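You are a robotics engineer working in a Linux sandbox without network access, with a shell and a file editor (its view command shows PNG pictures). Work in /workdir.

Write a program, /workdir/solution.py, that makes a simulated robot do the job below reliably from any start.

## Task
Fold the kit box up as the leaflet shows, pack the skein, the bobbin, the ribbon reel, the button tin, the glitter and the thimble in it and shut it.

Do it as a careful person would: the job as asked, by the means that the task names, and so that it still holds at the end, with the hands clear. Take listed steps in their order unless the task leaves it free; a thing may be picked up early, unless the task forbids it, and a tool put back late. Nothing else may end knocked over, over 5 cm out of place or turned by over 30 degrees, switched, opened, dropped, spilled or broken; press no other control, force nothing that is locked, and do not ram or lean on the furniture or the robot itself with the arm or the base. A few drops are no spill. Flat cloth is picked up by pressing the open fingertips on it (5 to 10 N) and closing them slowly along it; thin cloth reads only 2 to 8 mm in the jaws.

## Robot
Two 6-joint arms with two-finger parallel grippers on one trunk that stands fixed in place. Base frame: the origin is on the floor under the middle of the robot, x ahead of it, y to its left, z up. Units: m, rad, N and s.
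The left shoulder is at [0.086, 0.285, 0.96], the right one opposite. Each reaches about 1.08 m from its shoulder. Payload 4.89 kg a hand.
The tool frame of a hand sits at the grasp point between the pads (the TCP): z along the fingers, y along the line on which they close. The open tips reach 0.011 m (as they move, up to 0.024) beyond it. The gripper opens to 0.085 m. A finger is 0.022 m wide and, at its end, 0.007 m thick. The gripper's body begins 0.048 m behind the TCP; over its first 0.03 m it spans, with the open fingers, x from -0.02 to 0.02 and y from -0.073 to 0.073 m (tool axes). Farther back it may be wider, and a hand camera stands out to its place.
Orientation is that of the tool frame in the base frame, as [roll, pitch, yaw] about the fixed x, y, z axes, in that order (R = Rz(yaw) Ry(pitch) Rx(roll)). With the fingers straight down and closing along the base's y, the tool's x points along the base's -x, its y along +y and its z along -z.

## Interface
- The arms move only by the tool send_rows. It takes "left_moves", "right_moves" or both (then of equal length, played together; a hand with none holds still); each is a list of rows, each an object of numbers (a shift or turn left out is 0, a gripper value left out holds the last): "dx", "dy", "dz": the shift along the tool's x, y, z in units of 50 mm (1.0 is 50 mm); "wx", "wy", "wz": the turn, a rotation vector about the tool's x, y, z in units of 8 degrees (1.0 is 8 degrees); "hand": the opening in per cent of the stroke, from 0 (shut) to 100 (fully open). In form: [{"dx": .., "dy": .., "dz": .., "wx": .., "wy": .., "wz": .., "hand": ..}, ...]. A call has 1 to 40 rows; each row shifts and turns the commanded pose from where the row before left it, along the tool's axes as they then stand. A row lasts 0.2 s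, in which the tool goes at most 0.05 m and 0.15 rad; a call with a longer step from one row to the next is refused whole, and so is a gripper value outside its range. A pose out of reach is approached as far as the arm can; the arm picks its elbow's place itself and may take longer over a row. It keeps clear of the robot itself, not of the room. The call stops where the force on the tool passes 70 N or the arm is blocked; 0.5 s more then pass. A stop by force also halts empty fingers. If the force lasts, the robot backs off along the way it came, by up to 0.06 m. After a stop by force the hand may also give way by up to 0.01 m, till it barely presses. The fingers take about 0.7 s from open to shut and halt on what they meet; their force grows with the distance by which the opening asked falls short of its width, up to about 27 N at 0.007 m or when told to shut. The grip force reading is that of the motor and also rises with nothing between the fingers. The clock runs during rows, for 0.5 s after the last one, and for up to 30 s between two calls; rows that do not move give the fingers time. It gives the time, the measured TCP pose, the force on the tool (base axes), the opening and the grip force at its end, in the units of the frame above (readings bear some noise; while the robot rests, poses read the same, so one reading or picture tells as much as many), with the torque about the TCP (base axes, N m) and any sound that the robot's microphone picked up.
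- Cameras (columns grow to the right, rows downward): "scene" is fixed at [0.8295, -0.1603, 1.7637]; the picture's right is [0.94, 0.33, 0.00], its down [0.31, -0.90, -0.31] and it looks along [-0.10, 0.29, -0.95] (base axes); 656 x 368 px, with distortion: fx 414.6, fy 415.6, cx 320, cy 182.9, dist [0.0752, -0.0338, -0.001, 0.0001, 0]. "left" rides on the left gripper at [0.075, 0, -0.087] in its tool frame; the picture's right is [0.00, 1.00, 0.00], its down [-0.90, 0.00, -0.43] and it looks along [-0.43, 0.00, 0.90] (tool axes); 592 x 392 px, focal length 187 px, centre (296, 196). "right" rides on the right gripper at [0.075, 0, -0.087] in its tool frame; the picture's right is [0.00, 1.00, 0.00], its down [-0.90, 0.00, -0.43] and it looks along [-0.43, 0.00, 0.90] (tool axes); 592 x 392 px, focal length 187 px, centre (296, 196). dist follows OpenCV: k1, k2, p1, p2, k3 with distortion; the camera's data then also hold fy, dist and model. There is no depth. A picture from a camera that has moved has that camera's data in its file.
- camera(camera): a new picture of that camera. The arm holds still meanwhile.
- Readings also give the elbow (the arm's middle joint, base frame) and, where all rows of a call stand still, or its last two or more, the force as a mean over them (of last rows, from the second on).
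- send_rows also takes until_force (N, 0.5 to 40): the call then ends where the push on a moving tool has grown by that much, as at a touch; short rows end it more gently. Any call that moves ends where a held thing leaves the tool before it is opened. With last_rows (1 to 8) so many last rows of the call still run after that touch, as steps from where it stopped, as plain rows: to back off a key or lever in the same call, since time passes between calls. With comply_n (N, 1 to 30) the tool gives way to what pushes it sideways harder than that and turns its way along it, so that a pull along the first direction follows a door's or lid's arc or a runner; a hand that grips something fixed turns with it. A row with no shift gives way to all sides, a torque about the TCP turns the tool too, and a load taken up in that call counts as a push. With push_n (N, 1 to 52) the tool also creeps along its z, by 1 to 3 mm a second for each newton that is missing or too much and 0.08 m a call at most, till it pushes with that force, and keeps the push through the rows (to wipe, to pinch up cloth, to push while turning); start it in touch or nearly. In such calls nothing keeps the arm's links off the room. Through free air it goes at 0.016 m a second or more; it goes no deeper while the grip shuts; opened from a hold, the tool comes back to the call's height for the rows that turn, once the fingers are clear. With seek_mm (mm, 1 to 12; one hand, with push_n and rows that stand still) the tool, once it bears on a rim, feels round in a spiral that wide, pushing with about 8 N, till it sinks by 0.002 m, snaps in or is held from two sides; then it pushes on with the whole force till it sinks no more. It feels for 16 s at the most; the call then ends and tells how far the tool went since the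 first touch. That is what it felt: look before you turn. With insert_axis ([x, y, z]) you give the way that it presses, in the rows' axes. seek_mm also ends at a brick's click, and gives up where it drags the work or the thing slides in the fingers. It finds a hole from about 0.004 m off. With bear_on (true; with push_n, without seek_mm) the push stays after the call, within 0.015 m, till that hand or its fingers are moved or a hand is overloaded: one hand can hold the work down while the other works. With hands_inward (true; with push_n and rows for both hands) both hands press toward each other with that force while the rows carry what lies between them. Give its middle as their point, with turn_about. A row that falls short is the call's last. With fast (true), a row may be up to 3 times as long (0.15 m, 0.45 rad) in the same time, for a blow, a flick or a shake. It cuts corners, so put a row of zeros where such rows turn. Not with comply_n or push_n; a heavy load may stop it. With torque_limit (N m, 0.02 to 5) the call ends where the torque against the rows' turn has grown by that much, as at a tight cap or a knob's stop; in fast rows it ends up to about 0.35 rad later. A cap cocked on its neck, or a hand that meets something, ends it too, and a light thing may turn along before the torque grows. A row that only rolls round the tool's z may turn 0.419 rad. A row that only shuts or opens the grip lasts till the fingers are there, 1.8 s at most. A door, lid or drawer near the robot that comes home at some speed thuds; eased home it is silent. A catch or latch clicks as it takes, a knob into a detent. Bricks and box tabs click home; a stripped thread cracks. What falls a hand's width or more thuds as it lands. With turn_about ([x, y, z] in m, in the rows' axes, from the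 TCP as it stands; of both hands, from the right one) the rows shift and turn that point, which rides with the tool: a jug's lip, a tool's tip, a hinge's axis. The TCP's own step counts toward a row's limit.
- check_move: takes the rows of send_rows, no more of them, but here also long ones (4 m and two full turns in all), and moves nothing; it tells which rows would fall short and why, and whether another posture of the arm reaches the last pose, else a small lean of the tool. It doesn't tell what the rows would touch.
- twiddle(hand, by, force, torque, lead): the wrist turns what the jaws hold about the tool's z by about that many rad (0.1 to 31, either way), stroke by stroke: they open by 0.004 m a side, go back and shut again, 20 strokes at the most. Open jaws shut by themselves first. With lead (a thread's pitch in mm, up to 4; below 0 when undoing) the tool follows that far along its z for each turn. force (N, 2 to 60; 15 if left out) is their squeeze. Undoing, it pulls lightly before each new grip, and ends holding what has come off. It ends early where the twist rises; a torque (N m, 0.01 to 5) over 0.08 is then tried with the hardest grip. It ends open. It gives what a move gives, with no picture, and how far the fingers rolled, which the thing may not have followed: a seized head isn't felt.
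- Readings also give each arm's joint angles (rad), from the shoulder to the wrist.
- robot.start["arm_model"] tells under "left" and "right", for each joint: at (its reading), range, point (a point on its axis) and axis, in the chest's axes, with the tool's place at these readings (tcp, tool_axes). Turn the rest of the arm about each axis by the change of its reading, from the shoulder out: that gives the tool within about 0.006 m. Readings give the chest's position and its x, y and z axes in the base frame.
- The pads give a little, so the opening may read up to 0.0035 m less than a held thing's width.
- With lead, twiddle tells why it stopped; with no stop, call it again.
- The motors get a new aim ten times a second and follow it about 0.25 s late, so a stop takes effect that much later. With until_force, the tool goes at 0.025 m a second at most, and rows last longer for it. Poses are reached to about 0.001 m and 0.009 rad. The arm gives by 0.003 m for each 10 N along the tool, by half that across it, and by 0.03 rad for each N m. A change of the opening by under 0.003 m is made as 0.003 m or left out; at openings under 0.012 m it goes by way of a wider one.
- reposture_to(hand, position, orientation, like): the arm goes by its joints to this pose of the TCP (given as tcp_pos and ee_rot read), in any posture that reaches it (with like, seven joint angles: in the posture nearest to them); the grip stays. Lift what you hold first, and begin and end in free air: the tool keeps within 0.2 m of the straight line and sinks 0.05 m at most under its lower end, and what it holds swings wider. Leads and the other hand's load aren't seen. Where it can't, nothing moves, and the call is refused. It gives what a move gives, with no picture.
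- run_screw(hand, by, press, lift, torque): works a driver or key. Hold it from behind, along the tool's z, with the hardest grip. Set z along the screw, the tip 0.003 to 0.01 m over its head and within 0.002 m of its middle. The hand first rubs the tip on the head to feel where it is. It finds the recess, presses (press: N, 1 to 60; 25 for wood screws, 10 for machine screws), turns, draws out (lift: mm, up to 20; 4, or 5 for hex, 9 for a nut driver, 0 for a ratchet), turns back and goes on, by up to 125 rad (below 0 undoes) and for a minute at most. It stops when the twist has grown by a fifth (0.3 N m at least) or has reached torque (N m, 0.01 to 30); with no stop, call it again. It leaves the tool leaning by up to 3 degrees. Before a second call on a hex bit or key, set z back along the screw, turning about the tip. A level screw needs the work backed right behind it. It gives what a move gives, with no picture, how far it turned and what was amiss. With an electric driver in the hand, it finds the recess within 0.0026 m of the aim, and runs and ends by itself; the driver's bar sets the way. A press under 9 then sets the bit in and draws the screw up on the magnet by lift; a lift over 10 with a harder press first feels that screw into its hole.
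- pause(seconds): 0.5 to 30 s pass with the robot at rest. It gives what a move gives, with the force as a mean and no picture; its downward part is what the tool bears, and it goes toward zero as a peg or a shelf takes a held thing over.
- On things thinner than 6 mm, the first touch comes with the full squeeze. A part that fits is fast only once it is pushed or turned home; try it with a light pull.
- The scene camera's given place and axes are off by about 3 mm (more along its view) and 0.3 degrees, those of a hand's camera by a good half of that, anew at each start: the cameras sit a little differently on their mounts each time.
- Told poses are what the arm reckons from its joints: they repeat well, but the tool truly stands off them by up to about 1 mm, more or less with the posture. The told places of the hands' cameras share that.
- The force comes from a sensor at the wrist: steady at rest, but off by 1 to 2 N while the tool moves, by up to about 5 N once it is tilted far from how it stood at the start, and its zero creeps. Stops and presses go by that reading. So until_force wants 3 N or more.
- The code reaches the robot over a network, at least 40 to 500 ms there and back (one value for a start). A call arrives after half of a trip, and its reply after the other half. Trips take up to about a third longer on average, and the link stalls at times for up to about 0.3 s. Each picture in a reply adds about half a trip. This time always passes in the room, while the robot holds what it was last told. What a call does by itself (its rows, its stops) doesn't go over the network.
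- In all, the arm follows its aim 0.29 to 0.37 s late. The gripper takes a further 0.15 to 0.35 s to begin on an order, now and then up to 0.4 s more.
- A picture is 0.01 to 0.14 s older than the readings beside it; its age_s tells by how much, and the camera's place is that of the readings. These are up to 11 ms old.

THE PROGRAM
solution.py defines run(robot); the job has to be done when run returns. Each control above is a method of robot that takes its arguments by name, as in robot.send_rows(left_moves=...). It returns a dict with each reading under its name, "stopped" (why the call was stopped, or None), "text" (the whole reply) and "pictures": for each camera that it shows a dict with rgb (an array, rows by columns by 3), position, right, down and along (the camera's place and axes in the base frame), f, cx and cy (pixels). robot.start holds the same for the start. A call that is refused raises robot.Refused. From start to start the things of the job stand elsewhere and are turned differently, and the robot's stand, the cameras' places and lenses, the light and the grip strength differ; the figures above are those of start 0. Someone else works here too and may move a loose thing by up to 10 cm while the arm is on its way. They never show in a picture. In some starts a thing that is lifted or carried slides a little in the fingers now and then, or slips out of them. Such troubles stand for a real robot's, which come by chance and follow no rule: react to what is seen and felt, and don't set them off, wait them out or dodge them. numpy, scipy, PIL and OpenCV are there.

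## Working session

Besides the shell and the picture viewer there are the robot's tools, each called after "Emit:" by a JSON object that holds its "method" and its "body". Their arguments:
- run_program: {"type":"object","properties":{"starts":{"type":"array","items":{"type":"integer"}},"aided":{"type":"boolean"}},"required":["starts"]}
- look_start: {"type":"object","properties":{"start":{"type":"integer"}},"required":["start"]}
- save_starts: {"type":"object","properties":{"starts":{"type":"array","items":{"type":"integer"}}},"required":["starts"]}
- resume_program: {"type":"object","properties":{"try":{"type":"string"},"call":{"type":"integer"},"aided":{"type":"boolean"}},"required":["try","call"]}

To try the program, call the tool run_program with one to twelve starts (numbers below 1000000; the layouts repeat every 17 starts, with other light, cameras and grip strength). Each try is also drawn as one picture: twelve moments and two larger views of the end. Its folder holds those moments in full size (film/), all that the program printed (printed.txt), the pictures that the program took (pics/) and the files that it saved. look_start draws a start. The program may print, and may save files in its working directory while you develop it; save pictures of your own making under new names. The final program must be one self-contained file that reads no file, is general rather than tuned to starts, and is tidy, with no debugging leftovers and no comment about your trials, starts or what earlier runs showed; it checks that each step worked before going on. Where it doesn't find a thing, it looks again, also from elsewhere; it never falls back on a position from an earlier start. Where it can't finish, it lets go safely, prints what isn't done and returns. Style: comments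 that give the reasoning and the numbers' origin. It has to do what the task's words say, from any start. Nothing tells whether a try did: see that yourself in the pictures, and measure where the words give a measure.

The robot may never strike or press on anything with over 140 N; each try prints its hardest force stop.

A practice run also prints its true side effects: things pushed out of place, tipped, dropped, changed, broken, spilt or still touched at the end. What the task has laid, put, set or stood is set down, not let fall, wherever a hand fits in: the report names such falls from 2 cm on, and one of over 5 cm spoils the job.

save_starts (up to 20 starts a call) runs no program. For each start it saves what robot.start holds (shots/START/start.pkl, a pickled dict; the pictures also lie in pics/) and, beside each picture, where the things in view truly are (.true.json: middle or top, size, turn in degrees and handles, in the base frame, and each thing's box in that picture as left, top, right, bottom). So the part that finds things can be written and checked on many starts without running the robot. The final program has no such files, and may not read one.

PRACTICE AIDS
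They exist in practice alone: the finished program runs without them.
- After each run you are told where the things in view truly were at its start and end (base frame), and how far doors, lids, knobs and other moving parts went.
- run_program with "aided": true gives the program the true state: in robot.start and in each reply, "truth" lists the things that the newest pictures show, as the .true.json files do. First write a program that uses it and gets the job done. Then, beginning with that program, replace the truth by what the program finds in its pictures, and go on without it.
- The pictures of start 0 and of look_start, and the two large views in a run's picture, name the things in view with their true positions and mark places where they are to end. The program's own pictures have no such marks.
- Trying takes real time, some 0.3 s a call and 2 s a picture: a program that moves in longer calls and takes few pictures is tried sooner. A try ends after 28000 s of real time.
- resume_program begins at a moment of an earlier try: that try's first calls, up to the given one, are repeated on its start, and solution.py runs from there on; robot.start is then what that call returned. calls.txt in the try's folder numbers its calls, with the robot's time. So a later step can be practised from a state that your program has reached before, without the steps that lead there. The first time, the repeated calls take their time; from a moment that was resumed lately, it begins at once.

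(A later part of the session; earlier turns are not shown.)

```bash
cd /workdir; cat src/a_head.py src/b_box.py src/c_arm.py
```

```text
"""Fold a flat card kit box, pack six craft things in it and shut it.

The job, in the leaflet's order: sides, ears, front wall rolled over into its slots, lid wings
and tuck flap, back wall, the six things, lid.  One hand pins the card while the other bends it.

Every step is written once, as a script of tool poses.  The script is first rehearsed on a model
of the arms and the room, for each way of sharing it between the hands; the best way is played,
and a picture then tells whether the step took.

Lengths are in mm, angles in degrees and forces in N.  Poses are 4 x 4 matrices in the robot's
base frame.  The box has its own frame: the origin is on the table under the middle of its floor,
u runs to the front wall, v to the left of u and z up.
"""
import collections
import copy
import functools
import itertools
import math
import re

import cv2
import numpy as np
from numpy.lib.stride_tricks import sliding_window_view
from scipy.spatial.transform import Rotation

LEFT, RIGHT = 'left', 'right'
OTHER = {LEFT: RIGHT, RIGHT: LEFT}


class Trouble(Exception):
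    """A step did not go as it should; the text says how."""


class NoWay(Trouble):
    """The arms cannot make a move, or not without hitting something."""


# ---------------------------------------------------------------------------------------------
# Geometry
# ---------------------------------------------------------------------------------------------

def vec(*values):
    return np.array(values, float)


UP = vec(0, 0, 1)


def sin(degrees):
    return math.sin(math.radians(degrees))


def cos(degrees):
    return math.cos(math.radians(degrees))


def wrap(degrees):
    return (degrees + 180) % 360 - 180


def heading(degrees):
    return vec(cos(degrees), sin(degrees), 0)


def azimuth(direction):
    return math.degrees(math.atan2(direction[1], direction[0]))


def norm(vectors):
    return np.linalg.norm(vectors, axis=-1)


def dot(a, b):
    return (a * b).sum(-1)


def turn(axis, degrees):
    """Rotation about a unit axis (Rodrigues' formula)."""
    x, y, z = axis
    k = np.array([[0, -z, y], [z, 0, -x], [-y, x, 0]])
    return np.eye(3) + sin(degrees) * k + (1 - cos(degrees)) * k @ k


def frame(origin, axes=np.eye(3)):
    pose = np.eye(4)
    pose[:3, :3], pose[:3, 3] = axes, origin
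    return pose


def level(origin, yaw):
    return frame(origin, turn(UP, yaw))


def invert(pose):
    return frame(-pose[:3, 3] @ pose[:3, :3], pose[:3, :3].T)


def carry(pose, points):
    """Points given in a pose's own frame, as seen from outside it."""
    return np.asarray(points, float) @ pose[:3, :3].T + pose[:3, 3]


def shifted(pose, shift):
    return frame(pose[:3, 3] + shift, pose[:3, :3])


def apart(a, b):
    """Distance and angle between two poses."""
    cosine = (np.trace(a[:3, :3].T @ b[:3, :3]) - 1) / 2
    return norm(a[:3, 3] - b[:3, 3]), math.degrees(math.acos(np.clip(cosine, -1, 1)))


def between(a, b, count):
    """`count` poses in even steps from a (left out) to b."""
    share = np.arange(1, count + 1)[:, None] / count
    twist = Rotation.from_matrix(a[:3, :3].T @ b[:3, :3]).as_rotvec()
    poses = np.tile(np.eye(4), (count, 1, 1))
    poses[:, :3, :3] = a[:3, :3] @ Rotation.from_rotvec(share * twist).as_matrix()
    poses[:, :3, 3] = a[:3, 3] + share * (b[:3, 3] - a[:3, 3])
    return poses


def span(first, last, step):
    """Even steps of at most `step` from first to last, both included."""
    return np.linspace(first, last, max(1, math.ceil(abs(last - first) / step)) + 1)


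def tool(camera, lean_to=0, lean=0):
    """Tool axes: fingers down, the camera toward one azimuth, the wrist leaning toward another."""
    x = heading(camera)
    return turn(heading(lean_to + 90), lean) @ np.column_stack([x, np.cross(-UP, x), -UP])


class Solid:
    """A block with half sizes `half`, grown sideways by `radius` (so also a standing cylinder)."""

    def __init__(self, pose, half, radius=0):
        self.inverse, self.half, self.radius = invert(pose), vec(*half), radius

    def distance(self, points):
        out = np.maximum(np.abs(carry(self.inverse, points)) - self.half, 0)
        side = np.maximum(np.hypot(out[..., 0], out[..., 1]) - self.radius, 0)
        return np.hypot(side, out[..., 2])


# ---------------------------------------------------------------------------------------------
# The box
# ---------------------------------------------------------------------------------------------

# The blank's sizes, measured on pictures of it lying flat.
CARD = 3.0                  # thickness; the creases hinge at half of it
HALF_U, HALF_V = 86.5, 91.5  # the floor, from its middle to the creases
WALL = 51.5                 # front and back wall, crease to crease
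SIDE = 50.7                 # side wall, crease to free edge
INNER = 47.5                # inner front wall, crease to free edge
LID = 163.0                 # lid, crease to crease
FLAP = 42.5                 # tuck flap and lid wings, crease to free edge


def both_halves(half):
    return half + [(u, -v) for u, v in reversed(half)]


def blank_panels():
    """For each panel: its parent, a point of its crease, the way away from it, its outline."""
    panels = {'floor': (None, (0, 0), (0, 0), both_halves([(-86.5, 91.5), (86.5, 91.5)]))}
    for s, hand in ((-1, RIGHT), (1, LEFT)):
        side = [(-83, 91.5), (83, 91.5), (83, 142.2), (-83, 142.2)]
        panels[f'{hand} side'] = ('floor', (0, s * 91.5), (0, s), [(u, s * v) for u, v in side])
        ear = [(83, 94), (142, 94), (142, 130), (123, 140), (83, 140)]
        for e, end in ((1, 'front'), (-1, 'back')):
            panels[f'{hand} {end} ear'] = (f'{hand} side', (e * 83, s * 117), (e, 0),
                                           [(e * u, s * v) for u, v in ear])
    inner = [(144.5, 88), (192, 85), (192, 66), (195, 66), (195, 34), (192, 34)]
    panels.update({
        'front wall': ('floor', (86.5, 0), (1, 0), both_halves([(86.5, 91), (138, 91)])),
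        'wall top': ('front wall', (138, 0), (1, 0), both_halves([(138, 88), (144.5, 88)])),
        'inner wall': ('wall top', (144.5, 0), (1, 0), both_halves(inner)),
        'back wall': ('floor', (-86.5, 0), (-1, 0), both_halves([(-138, 91), (-86.5, 91)])),
        'lid': ('back wall', (-138, 0), (-1, 0), both_halves([(-301, 87), (-138, 87)])),
        'flap': ('lid', (-301, 0), (-1, 0), both_halves([(-343.5, 70), (-301, 82)])),
    })
    wing = [(-293, 87), (-145, 87), (-150, 101), (-160, 114), (-174, 124), (-190, 129.5),
            (-277, 129.5)]
    for s, hand in ((-1, RIGHT), (1, LEFT)):
        panels[f'{hand} wing'] = ('lid', (-235, s * 87), (0, s), [(u, s * v) for u, v in wing])
    return {name: (parent, vec(*crease, CARD / 2), vec(*out, 0), np.array(outline, float))
            for name, (parent, crease, out, outline) in panels.items()}


PANELS = blank_panels()
# What stands square and fast once the inner wall's tabs are in their slots.
LOCKED = ('right side', 'left side', 'right front ear', 'left front ear', 'front wall', 'wall top',
          'inner wall')


class Box:
    """Where the box is and how far each crease is bent (0 flat, 90 square)."""

    def __init__(self, origin, yaw):
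        self.origin, self.yaw = vec(*origin), yaw
        self.angle = dict.fromkeys(PANELS, 0.0)

    def bent(self, angles):
        box = Box(self.origin, self.yaw)
        box.angle = {**self.angle, **angles}
        return box

    def moved(self, pose):
        return Box(pose[:3, 3], azimuth(pose[:3, 0])).bent(self.angle)

    @property
    def frame(self):
        return level(self.origin, self.yaw)

    def panel_frames(self):
        """For each panel, the pose that takes its place in the flat blank to where it is now."""
        frames = {}
        for name, (parent, crease, out, _) in PANELS.items():
            axes = turn((out[1], -out[0], 0), self.angle[name])
            fold = frame(crease - axes @ crease, axes)
            frames[name] = frames[parent] @ fold if parent else self.frame
        return frames

    def corners(self):
        return {name: carry(pose, np.insert(PANELS[name][3], 2, CARD / 2, axis=1))
                for name, pose in self.panel_frames().items()}

    def solids(self):
        """The panels that stand up from the table, as obstacles."""
        solids = []
        for name, pose in self.panel_frames().items():
            if pose[2, 2] < cos(4) or pose[2, 3] > self.origin[2] + CARD:
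                low, high = PANELS[name][3].min(0), PANELS[name][3].max(0)
                middle = frame(vec(*(low + high) / 2, CARD / 2))
                solids.append(Solid(pose @ middle, (*(high - low) / 2, CARD / 2)))
        return solids

    def pose(self, point, axes, spot=None):
        """The tool pose that puts a spot of the hand (the shut tips) at a point of this frame."""
        return self.frame @ frame(point - axes @ (TIP if spot is None else spot), axes)


def swung(crease, out, radius, angle, above=0, up=UP):
    """The point of a panel bent by `angle` that lies `radius` from its crease and `above` its
    middle plane (positive on the inner face)."""
    along, normal = out * cos(angle) + up * sin(angle), up * cos(angle) - out * sin(angle)
    return crease + radius * along + above * normal


# ---------------------------------------------------------------------------------------------
# The arms: inverse kinematics, and a body of spheres to keep them off things
# ---------------------------------------------------------------------------------------------

# From the arm_model that the robot gives; the left arm is the right one's mirror image.
SHOULDER = vec(60, -420, 960)
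UPPER_ARM, FOREARM, WRIST_LINK, WRIST_OFFSET, WRIST_TO_TCP = 425, 392, 100, 134, 242
JOINT_LOW = vec(-2.967, -1.658, 0.035, -1.152, -2.967, -3.054)
JOINT_HIGH = vec(2.967, 1.955, 2.862, 4.765, 2.967, 3.054)
# Kept free at the joint stops (rad); most at the elbow, which gets slow and soft near straight.
JOINT_SPARE = vec(0.1, 0.1, 0.15, 0.1, 0.1, 0.1)

STROKE = 85                 # the jaws' full opening
TIP = vec(0, 0, 24)         # the shut tips' end, in the tool frame
PAD_X, PAD_Y = 11, 7.5      # half the shut tips' width and thickness


def reach(opening):
    """How far the tips stand beyond the TCP: they swing on links 57.5 long."""
    return 24 - 57.2 + np.sqrt(57.5 ** 2 - (opening / 2 - 5.5) ** 2)


class Posture:
    """The joint angles and link places of an arm, elbow up, for a row of tool poses."""

    def __init__(self, side, poses):
        self.poses = poses = np.reshape(poses, (-1, 4, 4))
        self.mirror = mirror = vec(1, -1 if side == LEFT else 1, 1)
        x, z = poses[:, :3, 0] * mirror, poses[:, :3, 2] * mirror
        centre = poses[:, :3, 3] * mirror - WRIST_TO_TCP * z - SHOULDER
        spread = np.maximum(norm(centre[:, :2]), WRIST_OFFSET)
        pan = np.arctan2(centre[:, 1], centre[:, 0]) - np.arcsin(WRIST_OFFSET / spread)
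        ahead = np.column_stack([np.cos(pan), np.sin(pan), 0 * pan])
        self.across = np.column_stack([-ahead[:, 1], ahead[:, 0], 0 * pan])
        link = np.cross(z, self.across)
        sine = np.maximum(norm(link), 1e-6)
        self.link = link = link / sine[:, None]
        self.wrist = centre - WRIST_LINK * link - WRIST_OFFSET * self.across
        far, high = dot(self.wrist, ahead), self.wrist[:, 2]
        cosine = (far ** 2 + high ** 2 - UPPER_ARM ** 2 - FOREARM ** 2) / (2 * UPPER_ARM * FOREARM)
        bend = np.arccos(np.clip(cosine, -1, 1))
        lift = np.arctan2(far, high) - np.arctan2(FOREARM * np.sin(bend),
                                                  UPPER_ARM + FOREARM * np.cos(bend))
        self.elbow = UPPER_ARM * (ahead * np.sin(lift)[:, None] + UP * np.cos(lift)[:, None])
        self.joints = np.column_stack([
            pan, lift, bend, lift + bend + np.arctan2(link[:, 2], dot(link, ahead)),
            np.arctan2(sine, dot(z, self.across)),
            np.arctan2(dot(np.cross(x, link), z), -dot(link, x))])
        room = np.minimum(self.joints - JOINT_LOW, JOINT_HIGH - self.joints)
        self.spare = (room / JOINT_SPARE).min(1)    # 1 or more where all joints have their spare

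    def smooth(self):
        """False where the last joint would have to pass its stop from one pose to the next."""
        return np.abs(np.diff(self.joints[:, 5])).max(initial=0) < math.pi

    def rolled_to(self, roll):
        """The same poses, turned about the fingers till the last joint reads `roll`."""
        by = (roll - self.joints[:, 5]) * self.mirror[1]
        poses = self.poses.copy()
        poses[:, :3, :3] = poses[:, :3, :3] @ Rotation.from_rotvec(by[:, None] * UP).as_matrix()
        return poses

    def spheres(self, opening):
        """Centres (pose, sphere, 3) of the spheres of the hand and then of the links."""
        hand = hand_spheres(np.broadcast_to(opening, len(self.poses)))
        hand = hand @ self.poses[:, :3, :3].transpose(0, 2, 1) + self.poses[:, None, :3, 3]
        parts = np.stack([self.elbow, self.wrist, self.across, self.link], axis=1)
        links = (LINK_SPHERES[:, :4] @ parts + SHOULDER) * self.mirror
        return np.concatenate([hand, links], axis=1)


def finger_spheres():
    """Spheres of both fingers, from the gripper's outline: x, y, z and radius when shut, and the
    share of the tips' motion that each one follows."""
    rows = [(5.5, 3, 18, 6.5, 1), (5.5, 3, 7, 6.5, 1), (5.5, 3.5, -6, 7.5, 1),   # pad
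            (4, 12, -23, 12, 1),                                                 # its carrier
            (6, 31, -38, 13, 0.75), (6, 48, -56, 14, 0.35), (0, 46, -74, 18, 0.2),  # outer link
            (10, 12, -40, 11, 0.5)]                                              # inner link
    return np.array([(x * i, y * j, z, r, share) for x, y, z, r, share in rows
                     for i in ((1, -1) if x else (1,)) for j in (1, -1)], float)


FINGER_SPHERES = finger_spheres()
# Palm, body and wrist along the tool's z, then the camera and its bracket.
BODY_SPHERES = np.array([(0, -20, -70, 24), (0, 20, -70, 24), (0, 0, -102, 42), (0, 0, -135, 42),
                         (0, 0, -170, 43), (0, 0, -205, 43), (0, 0, -255, 45),
                         (50, 0, -112, 24), (80, -8, -102, 24), (80, 8, -102, 24)], float)
# Shares of (elbow, wrist, across, wrist link) that lead from the shoulder to each centre, and
# its radius: shoulder, upper arm, elbow, forearm, and the two wrist housings.
LINK_SPHERES = np.array(
    [(0, 0, 0, 0, 75), (0, 0, 150, 0, 68)]
    + [(s, 0, 138, 0, 55) for s in (0.2, 0.4, 0.6, 0.8)]
    + [(1, 0, across, 0, 64) for across in (20, 85, 150)]
    + [(1 - s, s, 7, 0, 45) for s in np.linspace(0.15, 0.88, 7)]
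    + [(0, 1, across, 0, 45) for across in (-10, 40, 85)]
    + [(0, 1, 134, along, 45) for along in (-10, 45, 105)], float)
RADII = np.concatenate([FINGER_SPHERES[:, 3], BODY_SPHERES[:, 3], LINK_SPHERES[:, 4]])
PADS = 16                                           # the first so many spheres: pads and carriers
HAND = len(FINGER_SPHERES) + len(BODY_SPHERES)      # the first so many: the whole hand


def hand_spheres(openings):
    """Centres of the hand's spheres in the tool frame, for each opening."""
    fingers = np.tile(FINGER_SPHERES[:, :3], (len(openings), 1, 1))
    follows = FINGER_SPHERES[:, 4]
    fingers[..., 1] += np.sign(FINGER_SPHERES[:, 1]) * follows * openings[:, None] / 2
    fingers[..., 2] += follows * (reach(openings)[:, None] - TIP[2])
    return np.concatenate([fingers, np.tile(BODY_SPHERES[:, :3], (len(openings), 1, 1))], axis=1)


def sphere_gaps(a, a_radii, b, b_radii):
    """Gaps (pose, sphere of a, sphere of b) between two sets of spheres."""
    squares = dot(a, a)[..., None] + dot(b, b)[..., None, :] - 2 * a @ np.swapaxes(b, -1, -2)
    return np.sqrt(np.maximum(squares, 0)) - a_radii[:, None] - b_radii
```

```bash
cd /workdir; cat src/d_hands.py
```

```text
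# ---------------------------------------------------------------------------------------------
# The room and the moves in it
# ---------------------------------------------------------------------------------------------

TABLE_SIZE = vec(912, 700)
LEAFLET_SIZE, LEAFLET_LEAN = vec(420, 297), 28      # an A3 board, leaning back on a strut
PLATE = Solid(frame(vec(0, 0, 750)), (150, 520, 50))  # what the arms stand on


class Room:
    """What is known to stand where."""

    def __init__(self):
        self.top = 740.0        # a usual table height; pictures and then a touch correct it
        self.table = None       # frame at its near right corner, x along its right edge
        self.leaflet = None     # frame at the middle of its foot, x along the foot
        self.box = None
        self.things = {}

    def board(self):
        """The leaflet's face: x along its foot and y up its slope."""
        return self.leaflet @ frame(vec(0, 0, 0), turn((1, 0, 0), 90 - LEAFLET_LEAN))

    def inside(self, points):
        """How far inside the table's edges points lie, seen from above."""
        flat = carry(invert(self.table), points)[..., :2]
        return np.minimum(flat, TABLE_SIZE - flat).min(-1)

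    def fixed_solids(self):
        solids = [PLATE]
        if self.table is not None:
            # The table stands in a corner, with walls behind its far and its left edge.
            length, width = TABLE_SIZE
            solids += [Solid(self.table @ frame(vec(length + 510, 0, 0)), (500, 2000, 2000)),
                       Solid(self.table @ frame(vec(0, width + 520, 0)), (2000, 500, 2000))]
        if self.leaflet is None:
            # Till the leaflet is found, it might stand anywhere.
            return solids + [Solid(frame(vec(1200, 0, self.top)), (950, 2000, 270))]
        # Grown by 6, as its place is known less well than that of the box.
        width, height = LEAFLET_SIZE / 2
        return solids + [
            Solid(self.board() @ frame(vec(0, height, -3)), (width + 6, height + 6, 8)),
            Solid(self.leaflet @ frame(vec(0, 160, 125)), (width + 6, 45, 130))]

    def gap(self, spheres, touch=None, shapes=None):
        """The least gap between an arm and the room, for each pose.

        `touch` names what the hand is at work on.  It is bound to be near that, so such gaps count
        fourfold, and the pads may meet the table (and the card, if that is what they work on).
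        `shapes` are the states of the box to keep clear of, if not the present one.
        """
        def gaps(solids, part=slice(None)):
            distances = [solid.distance(spheres[:, part]) - RADII[part] for solid in solids]
            return np.min(distances, axis=(0, 2)) if distances else np.inf

        boxes = [self.box] if shapes is None else shapes
        panels = [solid for box in boxes if box for solid in box.solids()]
        table = (spheres[..., 2] - self.top - RADII)[:, PADS if touch else 0:].min(1)
        near = np.minimum(table, gaps(panels, slice(PADS if touch == 'card' else 0, None)))
        things = gaps([thing.solid() for thing in self.things.values()], slice(HAND))
        return np.minimum(np.minimum(near * (4 if touch else 1), gaps(self.fixed_solids())),
                          things * (4 if touch == 'things' else 1))

    def clearance(self, points):
        """The least distance from each row of points to what stands on the table."""
        solids = self.fixed_solids() + self.box.solids() + [t.solid() for t in self.things.values()]
        return np.min([solid.distance(points).min(-1) for solid in solids], axis=0)


def gap_between(one, other, hands=True):
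    """The least gap between two arms; without `hands`, hand against hand is left out.  The links'
    housings are cylinders, whose rims stand some 15 out of the spheres."""
    gaps = sphere_gaps(one, RADII, other, RADII) - 15
    gaps[..., :HAND, :HAND] += 15 if hands else np.inf
    return gaps.min((-1, -2))


def own_gap(spheres):
    """The least gap between a hand and its own arm, from the shoulder to the forearm."""
    arm = slice(HAND, -6)
    return sphere_gaps(spheres[:, :HAND], RADII[:HAND], spheres[:, arm], RADII[arm]).min((1, 2))


class Hands:
    """Both hands in a rehearsal: moves are only checked, and the least gap is kept.

    A track is a list of poses, or of (pose, opening) where the jaws are to move as well.
    """

    live = False
    clicks = 0          # how many have been heard
    ROW_TURN = 8        # just under the 0.15 rad that a row may turn
    CHECK_STEP = 15     # poses are checked this far apart; less than a finger is wide
    STIFFNESS = 2.8     # N for each mm that the tool is held back from its aim

    def __init__(self, room, pose, opening):
        self.room, self.pose, self.opening = room, dict(pose), dict(opening)
        self.least, self.spare, self.swept, self.first = np.inf, np.inf, [], {}

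    def spheres(self, side):
        return Posture(side, self.pose[side]).spheres(self.opening[side])

    def steps(self, tracks, step):
        """Cut tracks into steps of equal number: {side: (poses, openings)}."""
        out = {side: ([self.pose[side]], [self.opening[side]]) for side in tracks}
        for ways in zip(*tracks.values()):
            ways = [way if isinstance(way, tuple) else (way, out[side][1][-1])
                    for side, way in zip(tracks, ways)]
            sizes = [apart(out[side][0][-1], pose) for side, (pose, _) in zip(tracks, ways)]
            count = max(math.ceil(max(far / step, angle / self.ROW_TURN, 1) - 1e-6)
                        for far, angle in sizes)
            for side, (pose, opening) in zip(tracks, ways):
                out[side][0].extend(between(out[side][0][-1], pose, count))
                out[side][1].extend([opening] * count)
        return {side: (np.array(poses), np.array(openings, float))
                for side, (poses, openings) in out.items()}

    def move(self, tracks, step=30, touch=None, shapes=None, close=False, until_force=None):
        """Move along tracks by `step` a row.  `touch` and `shapes` are as in Room.gap; `close`
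        marks work where the hands are nearer to each other than their spheres can tell.  Returns
        whether the move was ended by meeting `until_force`."""
        bodies = {}
        for side, (poses, openings) in self.steps(tracks, self.CHECK_STEP).items():
            posture = Posture(side, poses)
            self.spare = min(self.spare, posture.spare.min())
            if self.spare < 1 or not posture.smooth():
                raise NoWay(f'out of the {side} arm\'s reach')
            bodies[side] = spheres = posture.spheres(openings)
            self.least = min(self.least, self.room.gap(spheres, touch, shapes).min(),
                             own_gap(spheres).min())
            self.pose[side], self.opening[side] = poses[-1], openings[-1]
            self.swept.append(spheres)
        if len(self.pose) == 2:
            left, right = (bodies[s] if s in bodies else self.spheres(s) for s in (LEFT, RIGHT))
            self.least = min(self.least, gap_between(left, right, not close).min())
        if self.least < 0:
            raise NoWay('something is in the way')
        return False

    def go(self, side, *track, **how):
        return self.move({side: track}, **how)

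    def nudge(self, side, shift, **how):
        return self.go(side, shifted(self.pose[side], shift), **how)

    def grip(self, side, opening, touch='card', **how):
        self.go(side, (self.pose[side], opening), touch=touch, **how)

    def travel(self, goals, **how):
        """Bring hands through free air to {side: (pose, opening)}."""
        for side, (pose, opening) in goals.items():
            self.pose[side], self.opening[side] = pose, opening
            self.first.setdefault(side, (pose, opening))
        self.move({side: [goal] for side, goal in goals.items()}, **how)

    def measured(self, side):
        """Where the tool is; in a rehearsal, where it was sent."""
        return self.pose[side]

    def width(self, side):
        """What the jaws read; in a rehearsal, what was asked."""
        return self.opening[side]

    def force(self, side):
        """The force on a hand; none in a rehearsal."""
        return np.zeros(3)

    def wait(self, seconds):
        """Stand still; nothing to rehearse."""

    def press(self, side, direction, force, within):
        """Go on or back along `direction` till the push is `force`; nothing to rehearse."""

    def holds(self, side, force=4):
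        """Whether the jaws press on something with this force; in a rehearsal they do."""
        return True

    def expect_hold(self, side, least, most):
        """Check that the jaws hold something of a width in this range; nothing to rehearse."""

    def expect_height(self, side, least, most):
        """The same for the height over the table at which something holds the tips up."""

    def route(self, side, goal, opening):
        """Poses that lead through free air to `goal`, or None.

        Place, lean and the last joint's angle are blended, so the hand turns the way round that
        does not meet that joint's stop.  Tried in turn: straight there; up, over and down; and
        the same by way of a chance point.
        """
        ends = Posture(side, [self.pose[side], goal])
        first, last = ends.poses[:, :3, 3]
        widest, other = max(opening, self.opening[side]), self.spheres(OTHER[side])
        twist = math.degrees(abs(ends.joints[1, 5] - ends.joints[0, 5]))
        twist += math.degrees(math.acos(min(1, ends.poses[0, :3, 2] @ goal[:3, 2])))

        def gaps(posture):
            spheres = posture.spheres(widest)
            return np.min([self.room.gap(spheres), gap_between(spheres, other), own_gap(spheres)],
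                          axis=0)

        def through(knots):
            # The hand turns on the middle legs only, and the way is cut finely enough to check.
            run = np.cumsum([0, *norm(np.diff(knots[1:-1], axis=0)) + 1e-3])
            turned = np.concatenate([[0], run / run[-1], [1]])
            cost = np.maximum(norm(np.diff(knots, axis=0)) / 20, np.diff(turned) * twist / 5)
            cost = np.cumsum([0, *cost + 1e-3])
            at = span(0, cost[-1], 1)
            share = np.interp(at, cost, turned)[:, None]
            z = (1 - share) * ends.poses[0, :3, 2] + share * goal[:3, 2]
            z /= norm(z)[:, None]
            y = np.cross(z, (1, 0, 0))
            y /= norm(y)[:, None]
            poses = np.tile(np.eye(4), (len(at), 1, 1))
            poses[:, :3, :3] = np.stack([np.cross(y, z), y, z], axis=-1)
            poses[:, :3, 3] = np.column_stack([np.interp(at, cost, k) for k in knots.T])
            return Posture(side, poses).rolled_to(np.interp(share[:, 0], (0, 1), ends.joints[:, 5]))

        chance, at_ends, best = np.random.default_rng(0), gaps(ends), (-np.inf, None)
        for attempt in range(250 if at_ends[1] > -3 else 0):
            rise = (0, 0, 60, 130, 220)[attempt] if attempt < 5 else chance.uniform(0, 300)
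            height = max(first[2], last[2]) + rise
            knots = np.array([first, (*first[:2], height), (*last[:2], height), last])
            if attempt == 0:
                knots = np.array([first, first, last, last])
            elif attempt >= 5:
                knots[1:3, 2] = chance.uniform((first[2], last[2]), height + 1)
                knots[1:3] += chance.normal(0, (30, 30, 0), (2, 3)) * (attempt % 2)
                aside = knots[1:3].mean(0) + chance.normal(0, (170, 170, 50))
                knots = np.insert(knots, 2, aside, axis=0)
            posture = Posture(side, through(knots))
            if posture.spare.min() < min(1, ends.spare.min()) - 0.2:
                continue
            # 25 free on the way, or 10 at a pinch; near an end that has less, the gap has to grow.
            places, free = posture.poses[:, :3, 3], gaps(posture)
            need = np.minimum(at_ends[0] + norm(places - first) / 6,
                              at_ends[1] + norm(places - last) / 6).clip(max=25)
            short = (free - need).min()
            if short > best[0] and (free > np.minimum(need - 6, 10)).all():
                best = short, posture.poses
            if short > -2 or attempt > 60 and best[0] > -6:
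                break
        return best[1]


class RealHands(Hands):
    """Both hands of the robot."""

    live = True

    def __init__(self, robot, room):
        self.robot, self.reply = robot, robot.start
        super().__init__(room, {side: self.measured(side) for side in OTHER},
                         {side: self.width(side) for side in OTHER})
        self.zero = {side: vec(*self.reply[f'{side}_ft_force']) for side in OTHER}

    def measured(self, side):
        axes = Rotation.from_euler('xyz', self.reply[f'{side}_ee_rot']).as_matrix()
        return frame(1000 * vec(*self.reply[f'{side}_tcp_pos']), axes)

    def width(self, side):
        return min(1000 * self.reply[f'{side}_width'], STROKE)

    def force(self, side):
        return vec(*self.reply[f'{side}_ft_force']) - self.zero[side]

    def call(self, control, **arguments):
        try:
            reply = getattr(self.robot, control)(**arguments)
        except self.robot.Refused as refusal:
            raise Trouble(f'the robot refused a call: {refusal}') from None
        self.clicks += sum(line.count('click') for line in reply['text'].splitlines()
                           if line.startswith('heard'))
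        if control != 'camera':     # that one brings no readings
            self.reply = reply
        return reply

    def wait(self, seconds):
        self.call('pause', seconds=seconds)

    def move(self, tracks, step=30, touch=None, shapes=None, close=False, until_force=None):
        steps, rows = self.steps(tracks, step), {}
        for side, (poses, openings) in steps.items():
            posture = Posture(side, poses)
            if posture.spare[1:].min() < min(0.2, posture.spare[0]) or not posture.smooth():
                raise NoWay(f'out of the {side} arm\'s reach')
            rows[side] = []
            for i in range(1, len(poses)):
                change = invert(poses[i - 1]) @ poses[i]
                twist = Rotation.from_matrix(change[:3, :3]).as_rotvec(degrees=True)
                row = dict(zip(('dx', 'dy', 'dz', 'wx', 'wy', 'wz'),
                               [*(change[:3, 3] / 50).tolist(), *(twist / 8).tolist()]))
                if openings[i] != openings[i - 1]:
                    row['hand'] = float(np.clip(100 * openings[i] / STROKE, 0, 100))
                rows[side].append(row)
        count, options = len(poses) - 1, {'until_force': until_force} if until_force else {}
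        holding = [side for side in OTHER if self.holds(side) and not close]
        for first in range(0, count, 40):
            last = min(first + 40, count)
            self.call('send_rows', **{f'{side}_moves': rows[side][first:last] for side in rows},
                      **options)
            for side, (poses, openings) in steps.items():
                self.pose[side], self.opening[side] = poses[last], openings[last]
            stopped = self.reply['stopped']
            if not stopped:
                continue
            if until_force and 'as was asked' in stopped:
                # The robot then aims at the point of the way that the tool got to.
                for side, (poses, _) in steps.items():
                    fine = np.concatenate([between(*ends, 60) for ends in zip(poses, poses[1:])])
                    here = self.measured(side)
                    self.pose[side] = min(fine, key=lambda pose: sum(apart(pose, here)))
                return True
            # After any other stop, it aims at where the hands are.
            for side in OTHER:
                self.pose[side] = self.measured(side)
                if side not in holding:
                    self.opening[side] = self.width(side)
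            carrying = any(np.ptp(steps[side][1]) == 0 for side in holding if side in steps)
            if 'left the tool' not in stopped or carrying:
                raise Trouble(stopped.split(';')[0])
            # It also says so when a soft thing gives way to jaws that close; the caller checks the
            # grip.  And when open jaws cease to touch the card with both fingers; that is no loss.
            if all(np.allclose(poses[0], poses[-1]) and openings[-1] < openings[0]
                   for poses, openings in steps.values()):
                return False
            row = first + int(re.search(r'row (\d+)', stopped)[1])
            return self.move({side: list(zip(*steps[side]))[row:] for side in steps}, step,
                             close=close, until_force=until_force)
        return False

    def press(self, side, direction, force, within):
        for _ in range(6):
            missing = force + self.force(side) @ direction
            if abs(missing) < 0.15 * force or within <= 0:
                break
            further = np.clip(missing / self.STIFFNESS, -6, min(within, 6))
            self.nudge(side, further * direction, step=4)
            within -= further
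        if -self.force(side) @ direction < 0.4 * force:
            raise Trouble(f'the {side} hand met nothing where it was to push')

    def holds(self, side, force=4):
        # Empty jaws read up to 2 N while they stand open, but the full force when they are shut.
        return self.width(side) > 1.5 and self.reply[f'{side}_grip_force'] > force

    def expect_hold(self, side, least, most):
        if not self.holds(side):
            raise Trouble(f'the {side} jaws hold nothing')
        if not least <= self.width(side) <= most:
            raise Trouble(f'the {side} jaws read {self.width(side):.0f} mm, not {least} to {most}')

    def expect_height(self, side, least, most):
        height = carry(self.measured(side), TIP)[2] - self.room.top
        if not least <= height <= most:
            raise Trouble(f'the {side} hand rests {height:.0f} mm high, not {least} to {most}')

    def travel(self, goals, **how):
        goals = {side: (pose, opening) for side, (pose, opening) in goals.items()
                 if max(apart(self.pose[side], pose)) > 0.1 or opening != self.opening[side]}
        # One hand after the other; if each is in the other's way, both first go home.
        homes = {side: (self.home(side), self.opening[side]) for side in goals}
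        direct, detours = (list(itertools.permutations(ends.items())) for ends in (goals, homes))
        for legs in direct + [detour + order for detour in detours for order in direct]:
            trial, routes = Hands(self.room, self.pose, self.opening), []
            for side, (pose, opening) in legs:
                routes.append(trial.route(side, pose, opening))
                if routes[-1] is None:
                    break
                trial.pose[side], trial.opening[side] = pose, opening
            else:
                for (side, (_, opening)), route in zip(legs, routes):
                    self.follow(side, route, opening)
                return
        raise NoWay('no free way for the arms')

    def home(self, side):
        """High in front of the arm's own shoulder, above all that stands on the table."""
        y = SHOULDER[1] if side == RIGHT else -SHOULDER[1]
        return frame(vec(420, y, self.room.top + 360), tool(180))

    def follow(self, side, poses, opening):
        """Play a finely cut route in rows of nearly full length, and check where it ended."""
        cost = np.cumsum([0] + [max(far / 44, angle / (self.ROW_TURN - 0.7)) + 1e-6 for far, angle
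                                in map(apart, poses[:-1], poses[1:])])
        track = []
        for at in span(0, cost[-1], 1)[1:-1]:
            i = np.searchsorted(cost, at) - 1
            fine = between(poses[i], poses[i + 1], 20)
            track.append(fine[min(19, int(20 * (at - cost[i]) / (cost[i + 1] - cost[i])))])
        # The last row stands still, so that the arm has settled for a picture.
        self.go(side, *[(pose, opening) for pose in track + [poses[-1]] * 2], step=49)
        for patience in (True, False):
            far, angle = apart(self.measured(side), self.pose[side])
            if far < 2.5 and angle < 1.2:       # twice what the arm is said to be good to
                break
            if patience:
                self.wait(0.7)
            else:
                # Rows are steps from the robot's own aim, and a stop has moved that.
                self.pose[side] = self.measured(side)
                if far > 15 or angle > 6:
                    raise Trouble(f'the {side} arm did not get where it was sent')
                self.go(side, poses[-1], poses[-1])
        self.zero[side] = vec(*self.reply[f'{side}_ft_force'])
```

```bash
cd /workdir; cat src/e_see.py src/f_room.py
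```

```text
# ---------------------------------------------------------------------------------------------
# Pictures
# ---------------------------------------------------------------------------------------------

class Picture:
    """One picture, without lens distortion and colour cast, and what the arms hide of it."""

    def __init__(self, shot, camera, arms, mounts):
        self.camera, self.mounts = camera, mounts
        self.focal = vec(shot['f'], shot.get('fy', shot['f']))
        self.centre = vec(shot['cx'], shot['cy']) - 0.5     # pixels are counted at their middles
        axes = np.column_stack([shot['right'], shot['down'], shot['along']])
        self.told = frame(1000 * vec(*shot['position']), Rotation.from_matrix(axes).as_matrix())
        rgb = np.asarray(shot['rgb'], np.float32)
        clear = np.ones(rgb.shape[:2], np.float32)
        if shot.get('dist') is not None:
            lens = np.array([[self.focal[0], 0, self.centre[0]], [0, self.focal[1], self.centre[1]],
                             [0, 0, 1]])
            rgb, clear = (cv2.undistort(image, lens, vec(*shot['dist'])) for image in (rgb, clear))
        self.clear = ((clear > 0.99) & ~self.hidden_by(arms, clear.shape)).astype(np.float32)
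        # Table, walls and leaflet are all nearly white, and fill most of the bright part.
        pixels = rgb[::4, ::4].reshape(-1, 3)
        pale = pixels[(pixels.min(1) > 0.6 * pixels.max(1)) & (pixels.max(1) < 250)]
        pale = pale[pale.sum(1) >= np.median(pale.sum(1))] if len(pale) > 50 else np.ones((1, 3))
        white = np.median(pale, axis=0)
        self.rgb = (rgb * white.mean() / white).astype(np.float32)
        # The card's red: above 0.4 in light and shade alike, and under 0.2 for all around it.
        red, green, _ = cv2.split(cv2.GaussianBlur(self.rgb, (0, 0), 0.6))
        self.excess = red - green
        self.redness = self.excess / (red + green + 20)

    @property
    def pose(self):
        """The camera's pose, corrected by what is known of how it sits on its mount."""
        shift, twist = np.split(self.mounts[self.camera], 2)
        return self.told @ frame(shift, Rotation.from_rotvec(twist, degrees=True).as_matrix())

    def hidden_by(self, arms, shape):
        columns, rows = np.meshgrid(np.arange(1.5, shape[1], 4), np.arange(1.5, shape[0], 4))
        rays = self.rays(np.stack([columns, rows], -1)).astype(np.float32)
        hidden = np.zeros(rows.shape, np.float32)
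        for spheres in arms:
            for centre, radius in zip(spheres[0] - self.pose[:3, 3], RADII):
                if norm(centre) > radius + 15:      # nearer ones are the camera's own housing
                    hidden[rays @ centre > math.sqrt(centre @ centre - radius ** 2)] = 1
        return cv2.resize(hidden, shape[::-1]) > 0.1

    def rays(self, pixels):
        flat = (pixels - self.centre) / self.focal
        rays = np.concatenate([flat, np.ones_like(flat[..., :1])], -1) @ self.pose[:3, :3].T
        return rays / norm(rays)[..., None]

    def project(self, points):
        """Pixels of points; those behind the camera land far outside the picture."""
        local = carry(invert(self.pose), points)
        pixels = local[..., :2] / np.maximum(local[..., 2:], 1) * self.focal + self.centre
        return np.where(local[..., 2:] > 1, pixels.clip(-9999, 9999), -9999)

    def on_level(self, pixels, height):
        """The points at a height that these pixels show."""
        rays, eye = self.rays(pixels), self.pose[:3, 3]
        return eye + rays * ((height - eye[2]) / np.minimum(rays[..., 2], -1e-3))[..., None]


def sample(image, pixels):
    """Values of an image at (rows, columns, 2) pixels; zero outside it."""
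    return cv2.remap(image, pixels.astype(np.float32), None, cv2.INTER_LINEAR)


def grid(pose, xs, ys):
    """Points (rows along y, columns along x) in the x-y plane of a pose."""
    x, y = np.meshgrid(xs, ys)
    return carry(pose, np.stack([x, y, 0 * x], -1))


# ---------------------------------------------------------------------------------------------
# Finding the box
# ---------------------------------------------------------------------------------------------

def edge_points(outline):
    """Points 4 apart on an outline, away from its corners, the outward normal at each, and whether
    the card is cut there rather than creased."""
    points, normals = [], []
    sense = np.sign(cv2.contourArea(outline.astype(np.float32), oriented=True))
    for a, b in zip(outline, np.roll(outline, -1, axis=0)):
        length = norm(b - a)
        if length > 12:
            along = (b - a) / length
            for distance in span(4, length - 4, 4):
                points.append(a + distance * along)
                normals.append(sense * vec(along[1], -along[0]))
    points, normals = np.array(points), np.array(normals)
    return points, normals, panel_at(points + normals) == 0


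def panel_map():
    """The flat blank at 2 pixels a mm, each panel filled with its number (from 1)."""
    image = np.zeros((600, 1100), np.uint8)
    for number, (_, _, _, outline) in enumerate(PANELS.values(), 1):
        corners = np.round(16 * (2 * (outline - MAP_CORNER) - 0.5)).astype(np.int32)
        cv2.fillPoly(image, [corners], number, shift=4)
    return image


def panel_at(points):
    cell = (2 * (points - MAP_CORNER)).clip(0, (1099, 599)).astype(int)
    return PANEL_MAP[cell[..., 1], cell[..., 0]]


MAP_CORNER = vec(-350, -150)
PANEL_MAP = panel_map()
EDGES = {name: edge_points(panel[3]) for name, panel in PANELS.items()}
POSE = ('x', 'y', 'z', 'yaw')


def lineage(name):
    return [name] + lineage(PANELS[name][0]) if name else []


def cast(frames, eye, rays):
    """What rays from `eye` meet of the box: the number of the panel whose face they meet (0 for
    none, -1 for a cut edge of the card), and how far away."""
    met, depth = np.zeros(len(rays), int), np.full(len(rays), np.inf)
    for number, pose in enumerate(frames.values(), 1):
        start, along = carry(invert(pose), eye), rays @ pose[:3, :3]
        heights = vec(CARD, CARD / 2, 0) if start[2] > CARD / 2 else vec(0, CARD / 2, CARD)
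        far = (heights[:, None] - start[2]) / np.where(along[:, 2] == 0, 1e-9, along[:, 2])
        inside = (panel_at(start[:2] + far[..., None] * along[:, :2]) == number) & (far > 0)
        far = np.where(inside, far, np.inf).min(0)
        nearer = far < depth
        met[nearer], depth[nearer] = np.where(inside[0], number, -1)[nearer], far[nearer]
    return met, depth


def visible_edges(box, picture, names):
    """The points on these panels' edges that a picture should show: their panels, places, pixels
    and outward normals in the picture, and which are lines.  Against the table an edge is a step
    from red to not red; against card, a cut edge is a brown line and a crease does not show."""
    frames, eye = box.panel_frames(), picture.pose[:3, 3]
    order, labels, places = list(PANELS), [], []
    for name in names:
        points, normals, cut = EDGES[name]
        face = CARD if carry(invert(frames[name]), eye)[2] > CARD / 2 else 0
        trio = np.stack([points, points + normals, points + normals[:, ::-1] * (1, -1)])
        for part, height in ((trio, face), (trio[:, cut], CARD / 2)):
            places.append(carry(frames[name], np.insert(part, 2, height, axis=2)))
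            labels += [(order.index(name) + 1, height != face)] * part.shape[1]
    (numbers, lines), places = np.array(labels).T, np.hstack(places)
    pixels, outward, along = picture.project(places)
    normals = (along - pixels)[:, ::-1] * (1, -1)
    # A normal is a pixel long; close by it is 1.1 mm long, as the model is no better than that.
    ahead = carry(invert(picture.pose), places[0])[:, 2].clip(40)
    length = np.maximum(1, 1.1 * picture.focal[0] / ahead) / np.maximum(norm(normals), 1e-9)
    normals *= np.copysign(length, dot(normals, outward - pixels))[:, None]
    offsets = np.where(lines[:, None], (-4, -0.4, 0.4, 4), (-3, -1, 0.7, 5))
    probes = pixels[:, None] + offsets[..., None] * normals[:, None]
    keep = sample(picture.clear, probes).min(1) > 0.9
    rays = picture.rays(probes[keep]).reshape(-1, 3)
    met, depth = (values.reshape(-1, 4).T for values in cast(frames, eye, rays))
    step = (met[:2] == numbers[keep]).all(0) & (met[2] <= 0) & (met[3] == 0)
    in_front = depth[1] > norm(places[0, keep] - eye) - 8
    line = (met[[0, 3]] > 0).all(0) & (met[1:3] < 0).all(0) & in_front
    keep[keep] = np.where(lines[keep], line, step)
    return numbers[keep], places[0, keep], pixels[keep], normals[keep], lines[keep]


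def edge_misses(picture, pixels, normals, lines, search):
    """How far along each normal the nearest such step or line lies; NaN if not within `search`
    pixels.  A step is placed by red minus green, which blur does not shift."""
    if not len(pixels):
        return np.zeros(0)
    offsets = np.arange(-search - 4, search + 4.1, 0.5)
    probes = pixels[:, None] + offsets[:, None] * normals[:, None]
    excess, redness, clear = (sample(image, probes)
                              for image in (picture.excess, picture.redness, picture.clear))

    def at(values, offset):
        return values[:, 8 + round(2 * offset):values.shape[1] - 8 + round(2 * offset)]

    def strength(shift):
        fall = sum(at(excess, shift - by) - at(excess, shift + by) for by in (0.5, 1))
        dip = sum(at(redness, shift + by) - at(redness, shift + by / 6) for by in (-3, 3))
        return np.where(lines[:, None], dip, fall)

    before, peak, after = map(strength, (-0.5, 0, 0.5))
    inside = np.maximum(at(redness, -2.5), at(redness, -2))
    outside = np.minimum(at(redness, 1), at(redness, 2.5))
    step = (inside > 0.25) & (outside < 0.7 * inside) & (peak > 0.3 * at(excess, -2))
    line = at(redness, 0) < np.minimum(at(redness, -4), at(redness, 4)) - 0.04
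    found = ((peak >= before) & (peak > after) & np.where(lines[:, None], line, step)
             & (at(clear, 2.5) > 0.5))
    misses = offsets[8:-8] + 0.25 * (after - before) / np.maximum(2 * peak - before - after, 1e-6)
    nearest, rows = np.where(found, np.abs(misses), np.inf).argmin(1), np.arange(len(pixels))
    return np.where(found[rows, nearest], misses[rows, nearest], np.nan)


def edge_tally(box, pictures, names):
    """How many edge points of these panels the pictures bear out, and how many they should."""
    misses = np.concatenate([edge_misses(picture, *visible_edges(box, picture, names)[2:], 2)
                             for picture in pictures])
    return np.nansum(np.exp(-(misses / 1.5) ** 2)), len(misses)


def fit_box(box, pictures, doubt, names=PANELS, searches=(8, 4, 2, 2), mounts=None):
    """Move and bend a copy of `box` till the edges of the named panels lie on those seen.

    `doubt` holds the standard error of each part of the pose and each angle that may change;
    `mounts`, that of a camera's six mount errors if they are to be found as well.  Returns the
    box and the standard errors that are left.
    """
    box, keys = copy.deepcopy(box), list(doubt)
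    cameras = sorted({picture.camera for picture in pictures}) if mounts is not None else []
    prior = 1 / np.concatenate([list(doubt.values()), *[mounts] * len(cameras)]) ** 2
    total, radian = np.zeros(len(prior)), math.radians(1)
    for search in searches:
        frames, slopes, misses = box.panel_frames(), [], []
        for picture in pictures:
            numbers, places, pixels, normals, lines = visible_edges(box, picture, names)
            miss = edge_misses(picture, pixels, normals, lines, search)
            # `pull` is the change of the miss for a shift of the point, first in the camera's axes.
            local = carry(invert(picture.pose), places)
            pull = normals / dot(normals, normals)[:, None] * picture.focal / local[:, 2:]
            pull = np.column_stack([pull, -dot(pull, local[:, :2]) / local[:, 2]])
            by_mount = -np.hstack([pull, radian * np.cross(local, pull)])
            pull = pull @ picture.pose[:3, :3].T
            slope = dict(zip(POSE, [*pull.T, radian * np.cross(places - box.origin, pull)[:, 2]]))
            for name in set(keys) & set(PANELS):
                _, crease, out, _ = PANELS[name]
                axis = frames[name][:3, :3] @ vec(out[1], -out[0], 0)
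                moves = np.array([False] + [name in lineage(other) for other in PANELS])[numbers]
                lever = places - carry(frames[name], crease)
                slope[name] = moves * radian * (np.cross(lever, pull) @ axis)
            slopes.append(np.column_stack([slope[key] for key in keys] + [
                by_mount * (camera == picture.camera) for camera in cameras]))
            misses.append(miss)
        slopes, misses = np.vstack(slopes), np.concatenate(misses)
        slopes, misses = slopes[np.isfinite(misses)], misses[np.isfinite(misses)]
        # Least squares that lets go of wrong matches step by step.  Neighbouring points err
        # alike, so each one counts as if it were good to 1.5 pixels only.
        change = np.zeros(len(prior))
        for width in np.geomspace(search, 0.7, 8):
            weights = (1 + ((misses - slopes @ change) / width) ** 2) ** -2 / 1.5 ** 2
            information = slopes.T * weights @ slopes + np.diag(prior)
            change = np.linalg.solve(information, slopes.T @ (weights * misses) - prior * total)
        total += change
        for key, amount in zip(keys, change):
            if key in PANELS:
                box.angle[key] += amount
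            elif key == 'yaw':
                box.yaw += amount
            else:
                box.origin[POSE.index(key)] += amount
        for camera, amount in zip(cameras, change[len(keys):].reshape(-1, 6)):
            pictures[0].mounts[camera] += amount
    return box, dict(zip(keys, np.sqrt(np.diag(np.linalg.inv(information)))))


def red_map(pictures, points):
    """Seen from above: 1 where these points show red, -1 where they do not, 0 where unseen."""
    votes = seen = 0
    for picture in pictures:
        pixels = picture.project(points)
        clear = sample(picture.clear, pixels)
        votes = votes + clear * np.clip((sample(picture.redness, pixels) - 0.25) / 0.1, -1, 1)
        seen = seen + clear
    return (votes / np.maximum(seen, 1)).astype(np.float32)


def search_box(box, pictures, yaws, middle, far):
    """The box where its outline from above best covers red and is ringed by not red, among these
    yaws and within `far` of `middle`."""
    cell, half = 4, 95      # the blank reaches 355 from the floor's middle, and the ring 20 more
    offsets = np.arange(-far // cell - half, far // cell + half + 1) * cell
    seen = red_map(pictures, grid(frame(vec(*middle[:2], box.origin[2])), offsets, offsets))
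    best = (-np.inf, None)
    for yaw in yaws:
        trial = box.bent({})
        trial.origin, trial.yaw = vec(0, 0, 0), yaw
        shape = np.zeros((2 * half + 1,) * 2, np.float32)
        for corners in trial.corners().values():
            cv2.fillPoly(shape, [np.round(8 * (corners[:, :2] / cell + half)).astype(np.int32)], 1,
                         shift=3)
        scores = cv2.matchTemplate(seen, 2 * shape - cv2.dilate(shape, np.ones((11, 11))),
                                   cv2.TM_CCORR)
        _, score, _, (column, row) = cv2.minMaxLoc(scores)
        if score > best[0]:
            trial.origin = vec(*middle[:2] + offsets[[column + half, row + half]], box.origin[2])
            best = score, trial
    return best[1]


def swing_lid(box, pictures):
    """The box whose outline best covers the red in these pictures, with its lid swung anywhere
    from open to shut.  A shut lid has hardly any edges of its own to be found by."""
    reds = [cv2.resize(picture.clear * np.clip((picture.redness - 0.25) / 0.1, -1, 1), None,
                       fx=0.5, fy=0.5, interpolation=cv2.INTER_AREA) for picture in pictures]

    def trial(x, y, yaw, wall, both):
        wall = np.clip(wall, 20, 92)
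        lid = np.clip(both - wall, 0, min(100, 181 - wall))
        flap = np.interp(wall + lid, (155, 170), (70, 88))
        angles = {'back wall': wall, 'lid': lid, 'flap': flap}
        return Box(box.origin + (x, y, 0), box.yaw + yaw).bent({**box.angle, **angles})

    def cover(values):
        total, panels = 0, trial(*values).corners().values()
        for picture, red in zip(pictures, reds):
            shape = np.zeros(red.shape, np.uint8)
            for corners in panels:
                eighths = np.round(4 * picture.project(corners) - 2).astype(np.int32)
                cv2.fillPoly(shape, [eighths], 1, shift=3)
            total += cv2.mean(red, shape)[0] * cv2.countNonZero(shape)
        return total

    def climb(values):
        ways = np.vstack([np.diag(way * vec(2, 2, 0.7, 2, 1)) for way in (1, -1)])
        for size in (8, 4, 2, 1):
            while cover(better := max(values + size * ways, key=cover)) > cover(values):
                values = better
        return values

    # From shut, ajar, sprung back and wide open.
    starts = [vec(0, 0, 0, wall, both) for wall, both in ((88, 180), (85, 150), (50, 98), (32, 33))]
    return trial(*max(map(climb, starts), key=cover))


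def locate(box, pictures, changed=()):
    """Fit a box that may have slid a little, and whose `changed` panels may stand at any angle.
    Returns it and its standard error, in which an angle's degrees count a third; that is infinite
    if the pictures bear out less than about half of the edges."""
    riders = {key: [] for key in (None, *changed)}
    for name in PANELS:
        riders[next((key for key in lineage(name) if key in changed), None)].append(name)
    pose = dict(x=10, y=10, yaw=4)
    box = fit_box(box, pictures, pose, riders[None], (10, 5, 3))[0]
    for name in changed:
        def merit(trial):
            borne, expected = edge_tally(trial, pictures, riders[name])
            return borne - 0.3 * expected - abs(trial.angle[name] - box.angle[name]) / 100

        angles = span(-60 if 'ear' in name else 0, 93 if 'wall' in name else 135, 3)
        # The front wall's three creases are mostly bent alike, and spring back alike.
        for alike in [riders[name], ['inner wall'], [name]] if name == 'front wall' else [[name]]:
            box = max((box.bent(dict.fromkeys(alike, angle)) for angle in angles), key=merit)
            if box.angle[name] > 80:
                break
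    fast = LOCKED if box.angle['inner wall'] > 80 and 'front wall' not in changed else ()
    doubt = {name: 6 if name in changed else 2.5 for name in PANELS
             if name in changed or box.angle[name] and name not in fast}
    box, left = fit_box(box, pictures, {**pose, **doubt}, searches=(3, 2, 2))
    tallies = [edge_tally(box, pictures, names) for names in [PANELS, *map(riders.get, changed)]]
    error = max(left['x'], left['y'], 3 * left['yaw'], *(left[name] / 3 for name in changed))
    return box, error if all(borne > max(0.45 * due, 5) for borne, due in tallies) else np.inf


def relocate(box, pictures, changed=()):
    """The same for a box that may have been pushed far.  A right fit nearly always bears out two
    thirds of the edges; one that does not may be off along the box's own long edges."""
    def tally(fit):
        return vec(*edge_tally(fit[0], pictures, PANELS))

    fit = locate(box, pictures, changed)
    if fit[1] < 3 and tally(fit) @ (1, -0.68) > 0:
        return fit
    found = search_box(box, pictures, box.yaw + span(-60, 60, 3), box.origin, 160)
    return max(fit, locate(found, pictures, changed), key=lambda fit: tally(fit) @ (1, -0.3))


# ---------------------------------------------------------------------------------------------
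# Finding the table and the leaflet
# ---------------------------------------------------------------------------------------------

def best_place(score, middle, yaw, far, wide):
    """The level frame that scores best within `far` of `middle` and `wide` of `yaw`, on ever finer
    grids.  score(origins, axes, step) rates many origins for one turn."""
    step = 18
    while step > 0.5:
        offsets = span(-far, far, step)
        origins = grid(frame(middle), offsets, offsets).reshape(-1, 3)
        best = -np.inf
        for angle in yaw + span(-wide, wide, step / 4):
            scores = score(origins, turn(UP, angle), step)
            if scores.max() > best:
                best, found = scores.max(), (origins[scores.argmax()], angle)
        (middle, yaw), far, wide, step = found, 2 * step, step / 2, step / 2
    return level(middle, yaw), best


def mean_seen(pictures, values):
    """For each row, the mean over its points of what the pictures that show them give.
    values(picture) returns them, and how clear the view of each is."""
    pairs = [values(picture) for picture in pictures]
    total = sum(value * clear for value, clear in pairs)
    return (total / np.maximum(sum(clear for _, clear in pairs), 1)).mean(1)


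def find_table(pictures, box):
    """The table's near right corner, from the fall in brightness over its near and right edge.
    The blank lies roughly along the table with its lid toward the robot."""
    edge = np.array([(x, 0, 0, 0, 1, 0) for x in span(20, 700, 40)]
                    + [(0, y, 0, 1, 0, 0) for y in span(20, 660, 40)])
    # The brightest channel makes the red card as bright as the table.
    light = {picture: np.log(picture.rgb.max(2) + 15) for picture in pictures}

    def score(origins, axes, step):
        def fall(picture):
            inner, outer = (picture.project(origins[:, None] + (edge[:, :3] + way * edge[:, 3:])
                                            @ axes.T) for way in vec(1, -1) * max(step, 1.5))
            value = sample(light[picture], inner) - sample(light[picture], outer)
            clear = sample(picture.clear, inner) * sample(picture.clear, outer)
            return value.clip(-0.6, 0.6), clear
        return mean_seen(pictures, fall)

    return best_place(score, carry(box.frame, (-400, -200, 0)), box.yaw, 330, 45)[0]


# The middles of the leaflet's eleven drawings, and bare paper between and around them: x along the
# foot from its middle, y up the board.
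DRAWINGS = [(-153, 219), (-53, 225), (49, 224), (148, 224), (-152, 140), (-51, 141), (50, 140),
            (152, 137), (-152, 51), (-25, 51), (128, 46)]
BARE_PAPER = [(-103, 200), (-2, 200), (99, 200), (-205, 180), (205, 180), (-100, 100), (0, 100),
              (100, 100), (-92, 20), (62, 50), (195, 50), (-205, 90), (0, 280), (-150, 275)]


def find_leaflet(pictures, box):
    """The leaflet's frame, from the pattern of its red drawings; None if that is not seen."""
    points = np.insert(np.array(DRAWINGS + BARE_PAPER, float), 2, 0, axis=1)
    points = points @ turn((1, 0, 0), 90 - LEAFLET_LEAN).T
    sign = np.repeat([1, -1], [len(DRAWINGS), len(BARE_PAPER)])
    ink = {}
    for picture in pictures:
        # Blurred by about 14 on the board, a drawing is reddest at its middle.
        blur = 14 * picture.focal[0] / max(norm(picture.pose[:3, 3] - box.origin), 350)
        red = np.clip((picture.redness - 0.06) / 0.08, 0, 1) * picture.clear
        ink[picture] = (2 * cv2.GaussianBlur(red, (0, 0), blur)
                        / np.maximum(cv2.GaussianBlur(picture.clear, (0, 0), blur), 0.1) - 1)

    def score(origins, axes, step):
        def match(picture):
            pixels = picture.project(origins[:, None] + points @ axes.T)
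            return sign * sample(ink[picture], pixels), sample(picture.clear, pixels)
        return mean_seen(pictures, match)

    leaflet, match = best_place(score, box.origin, 0, 560, 180)
    return leaflet if match > 0.55 else None
```

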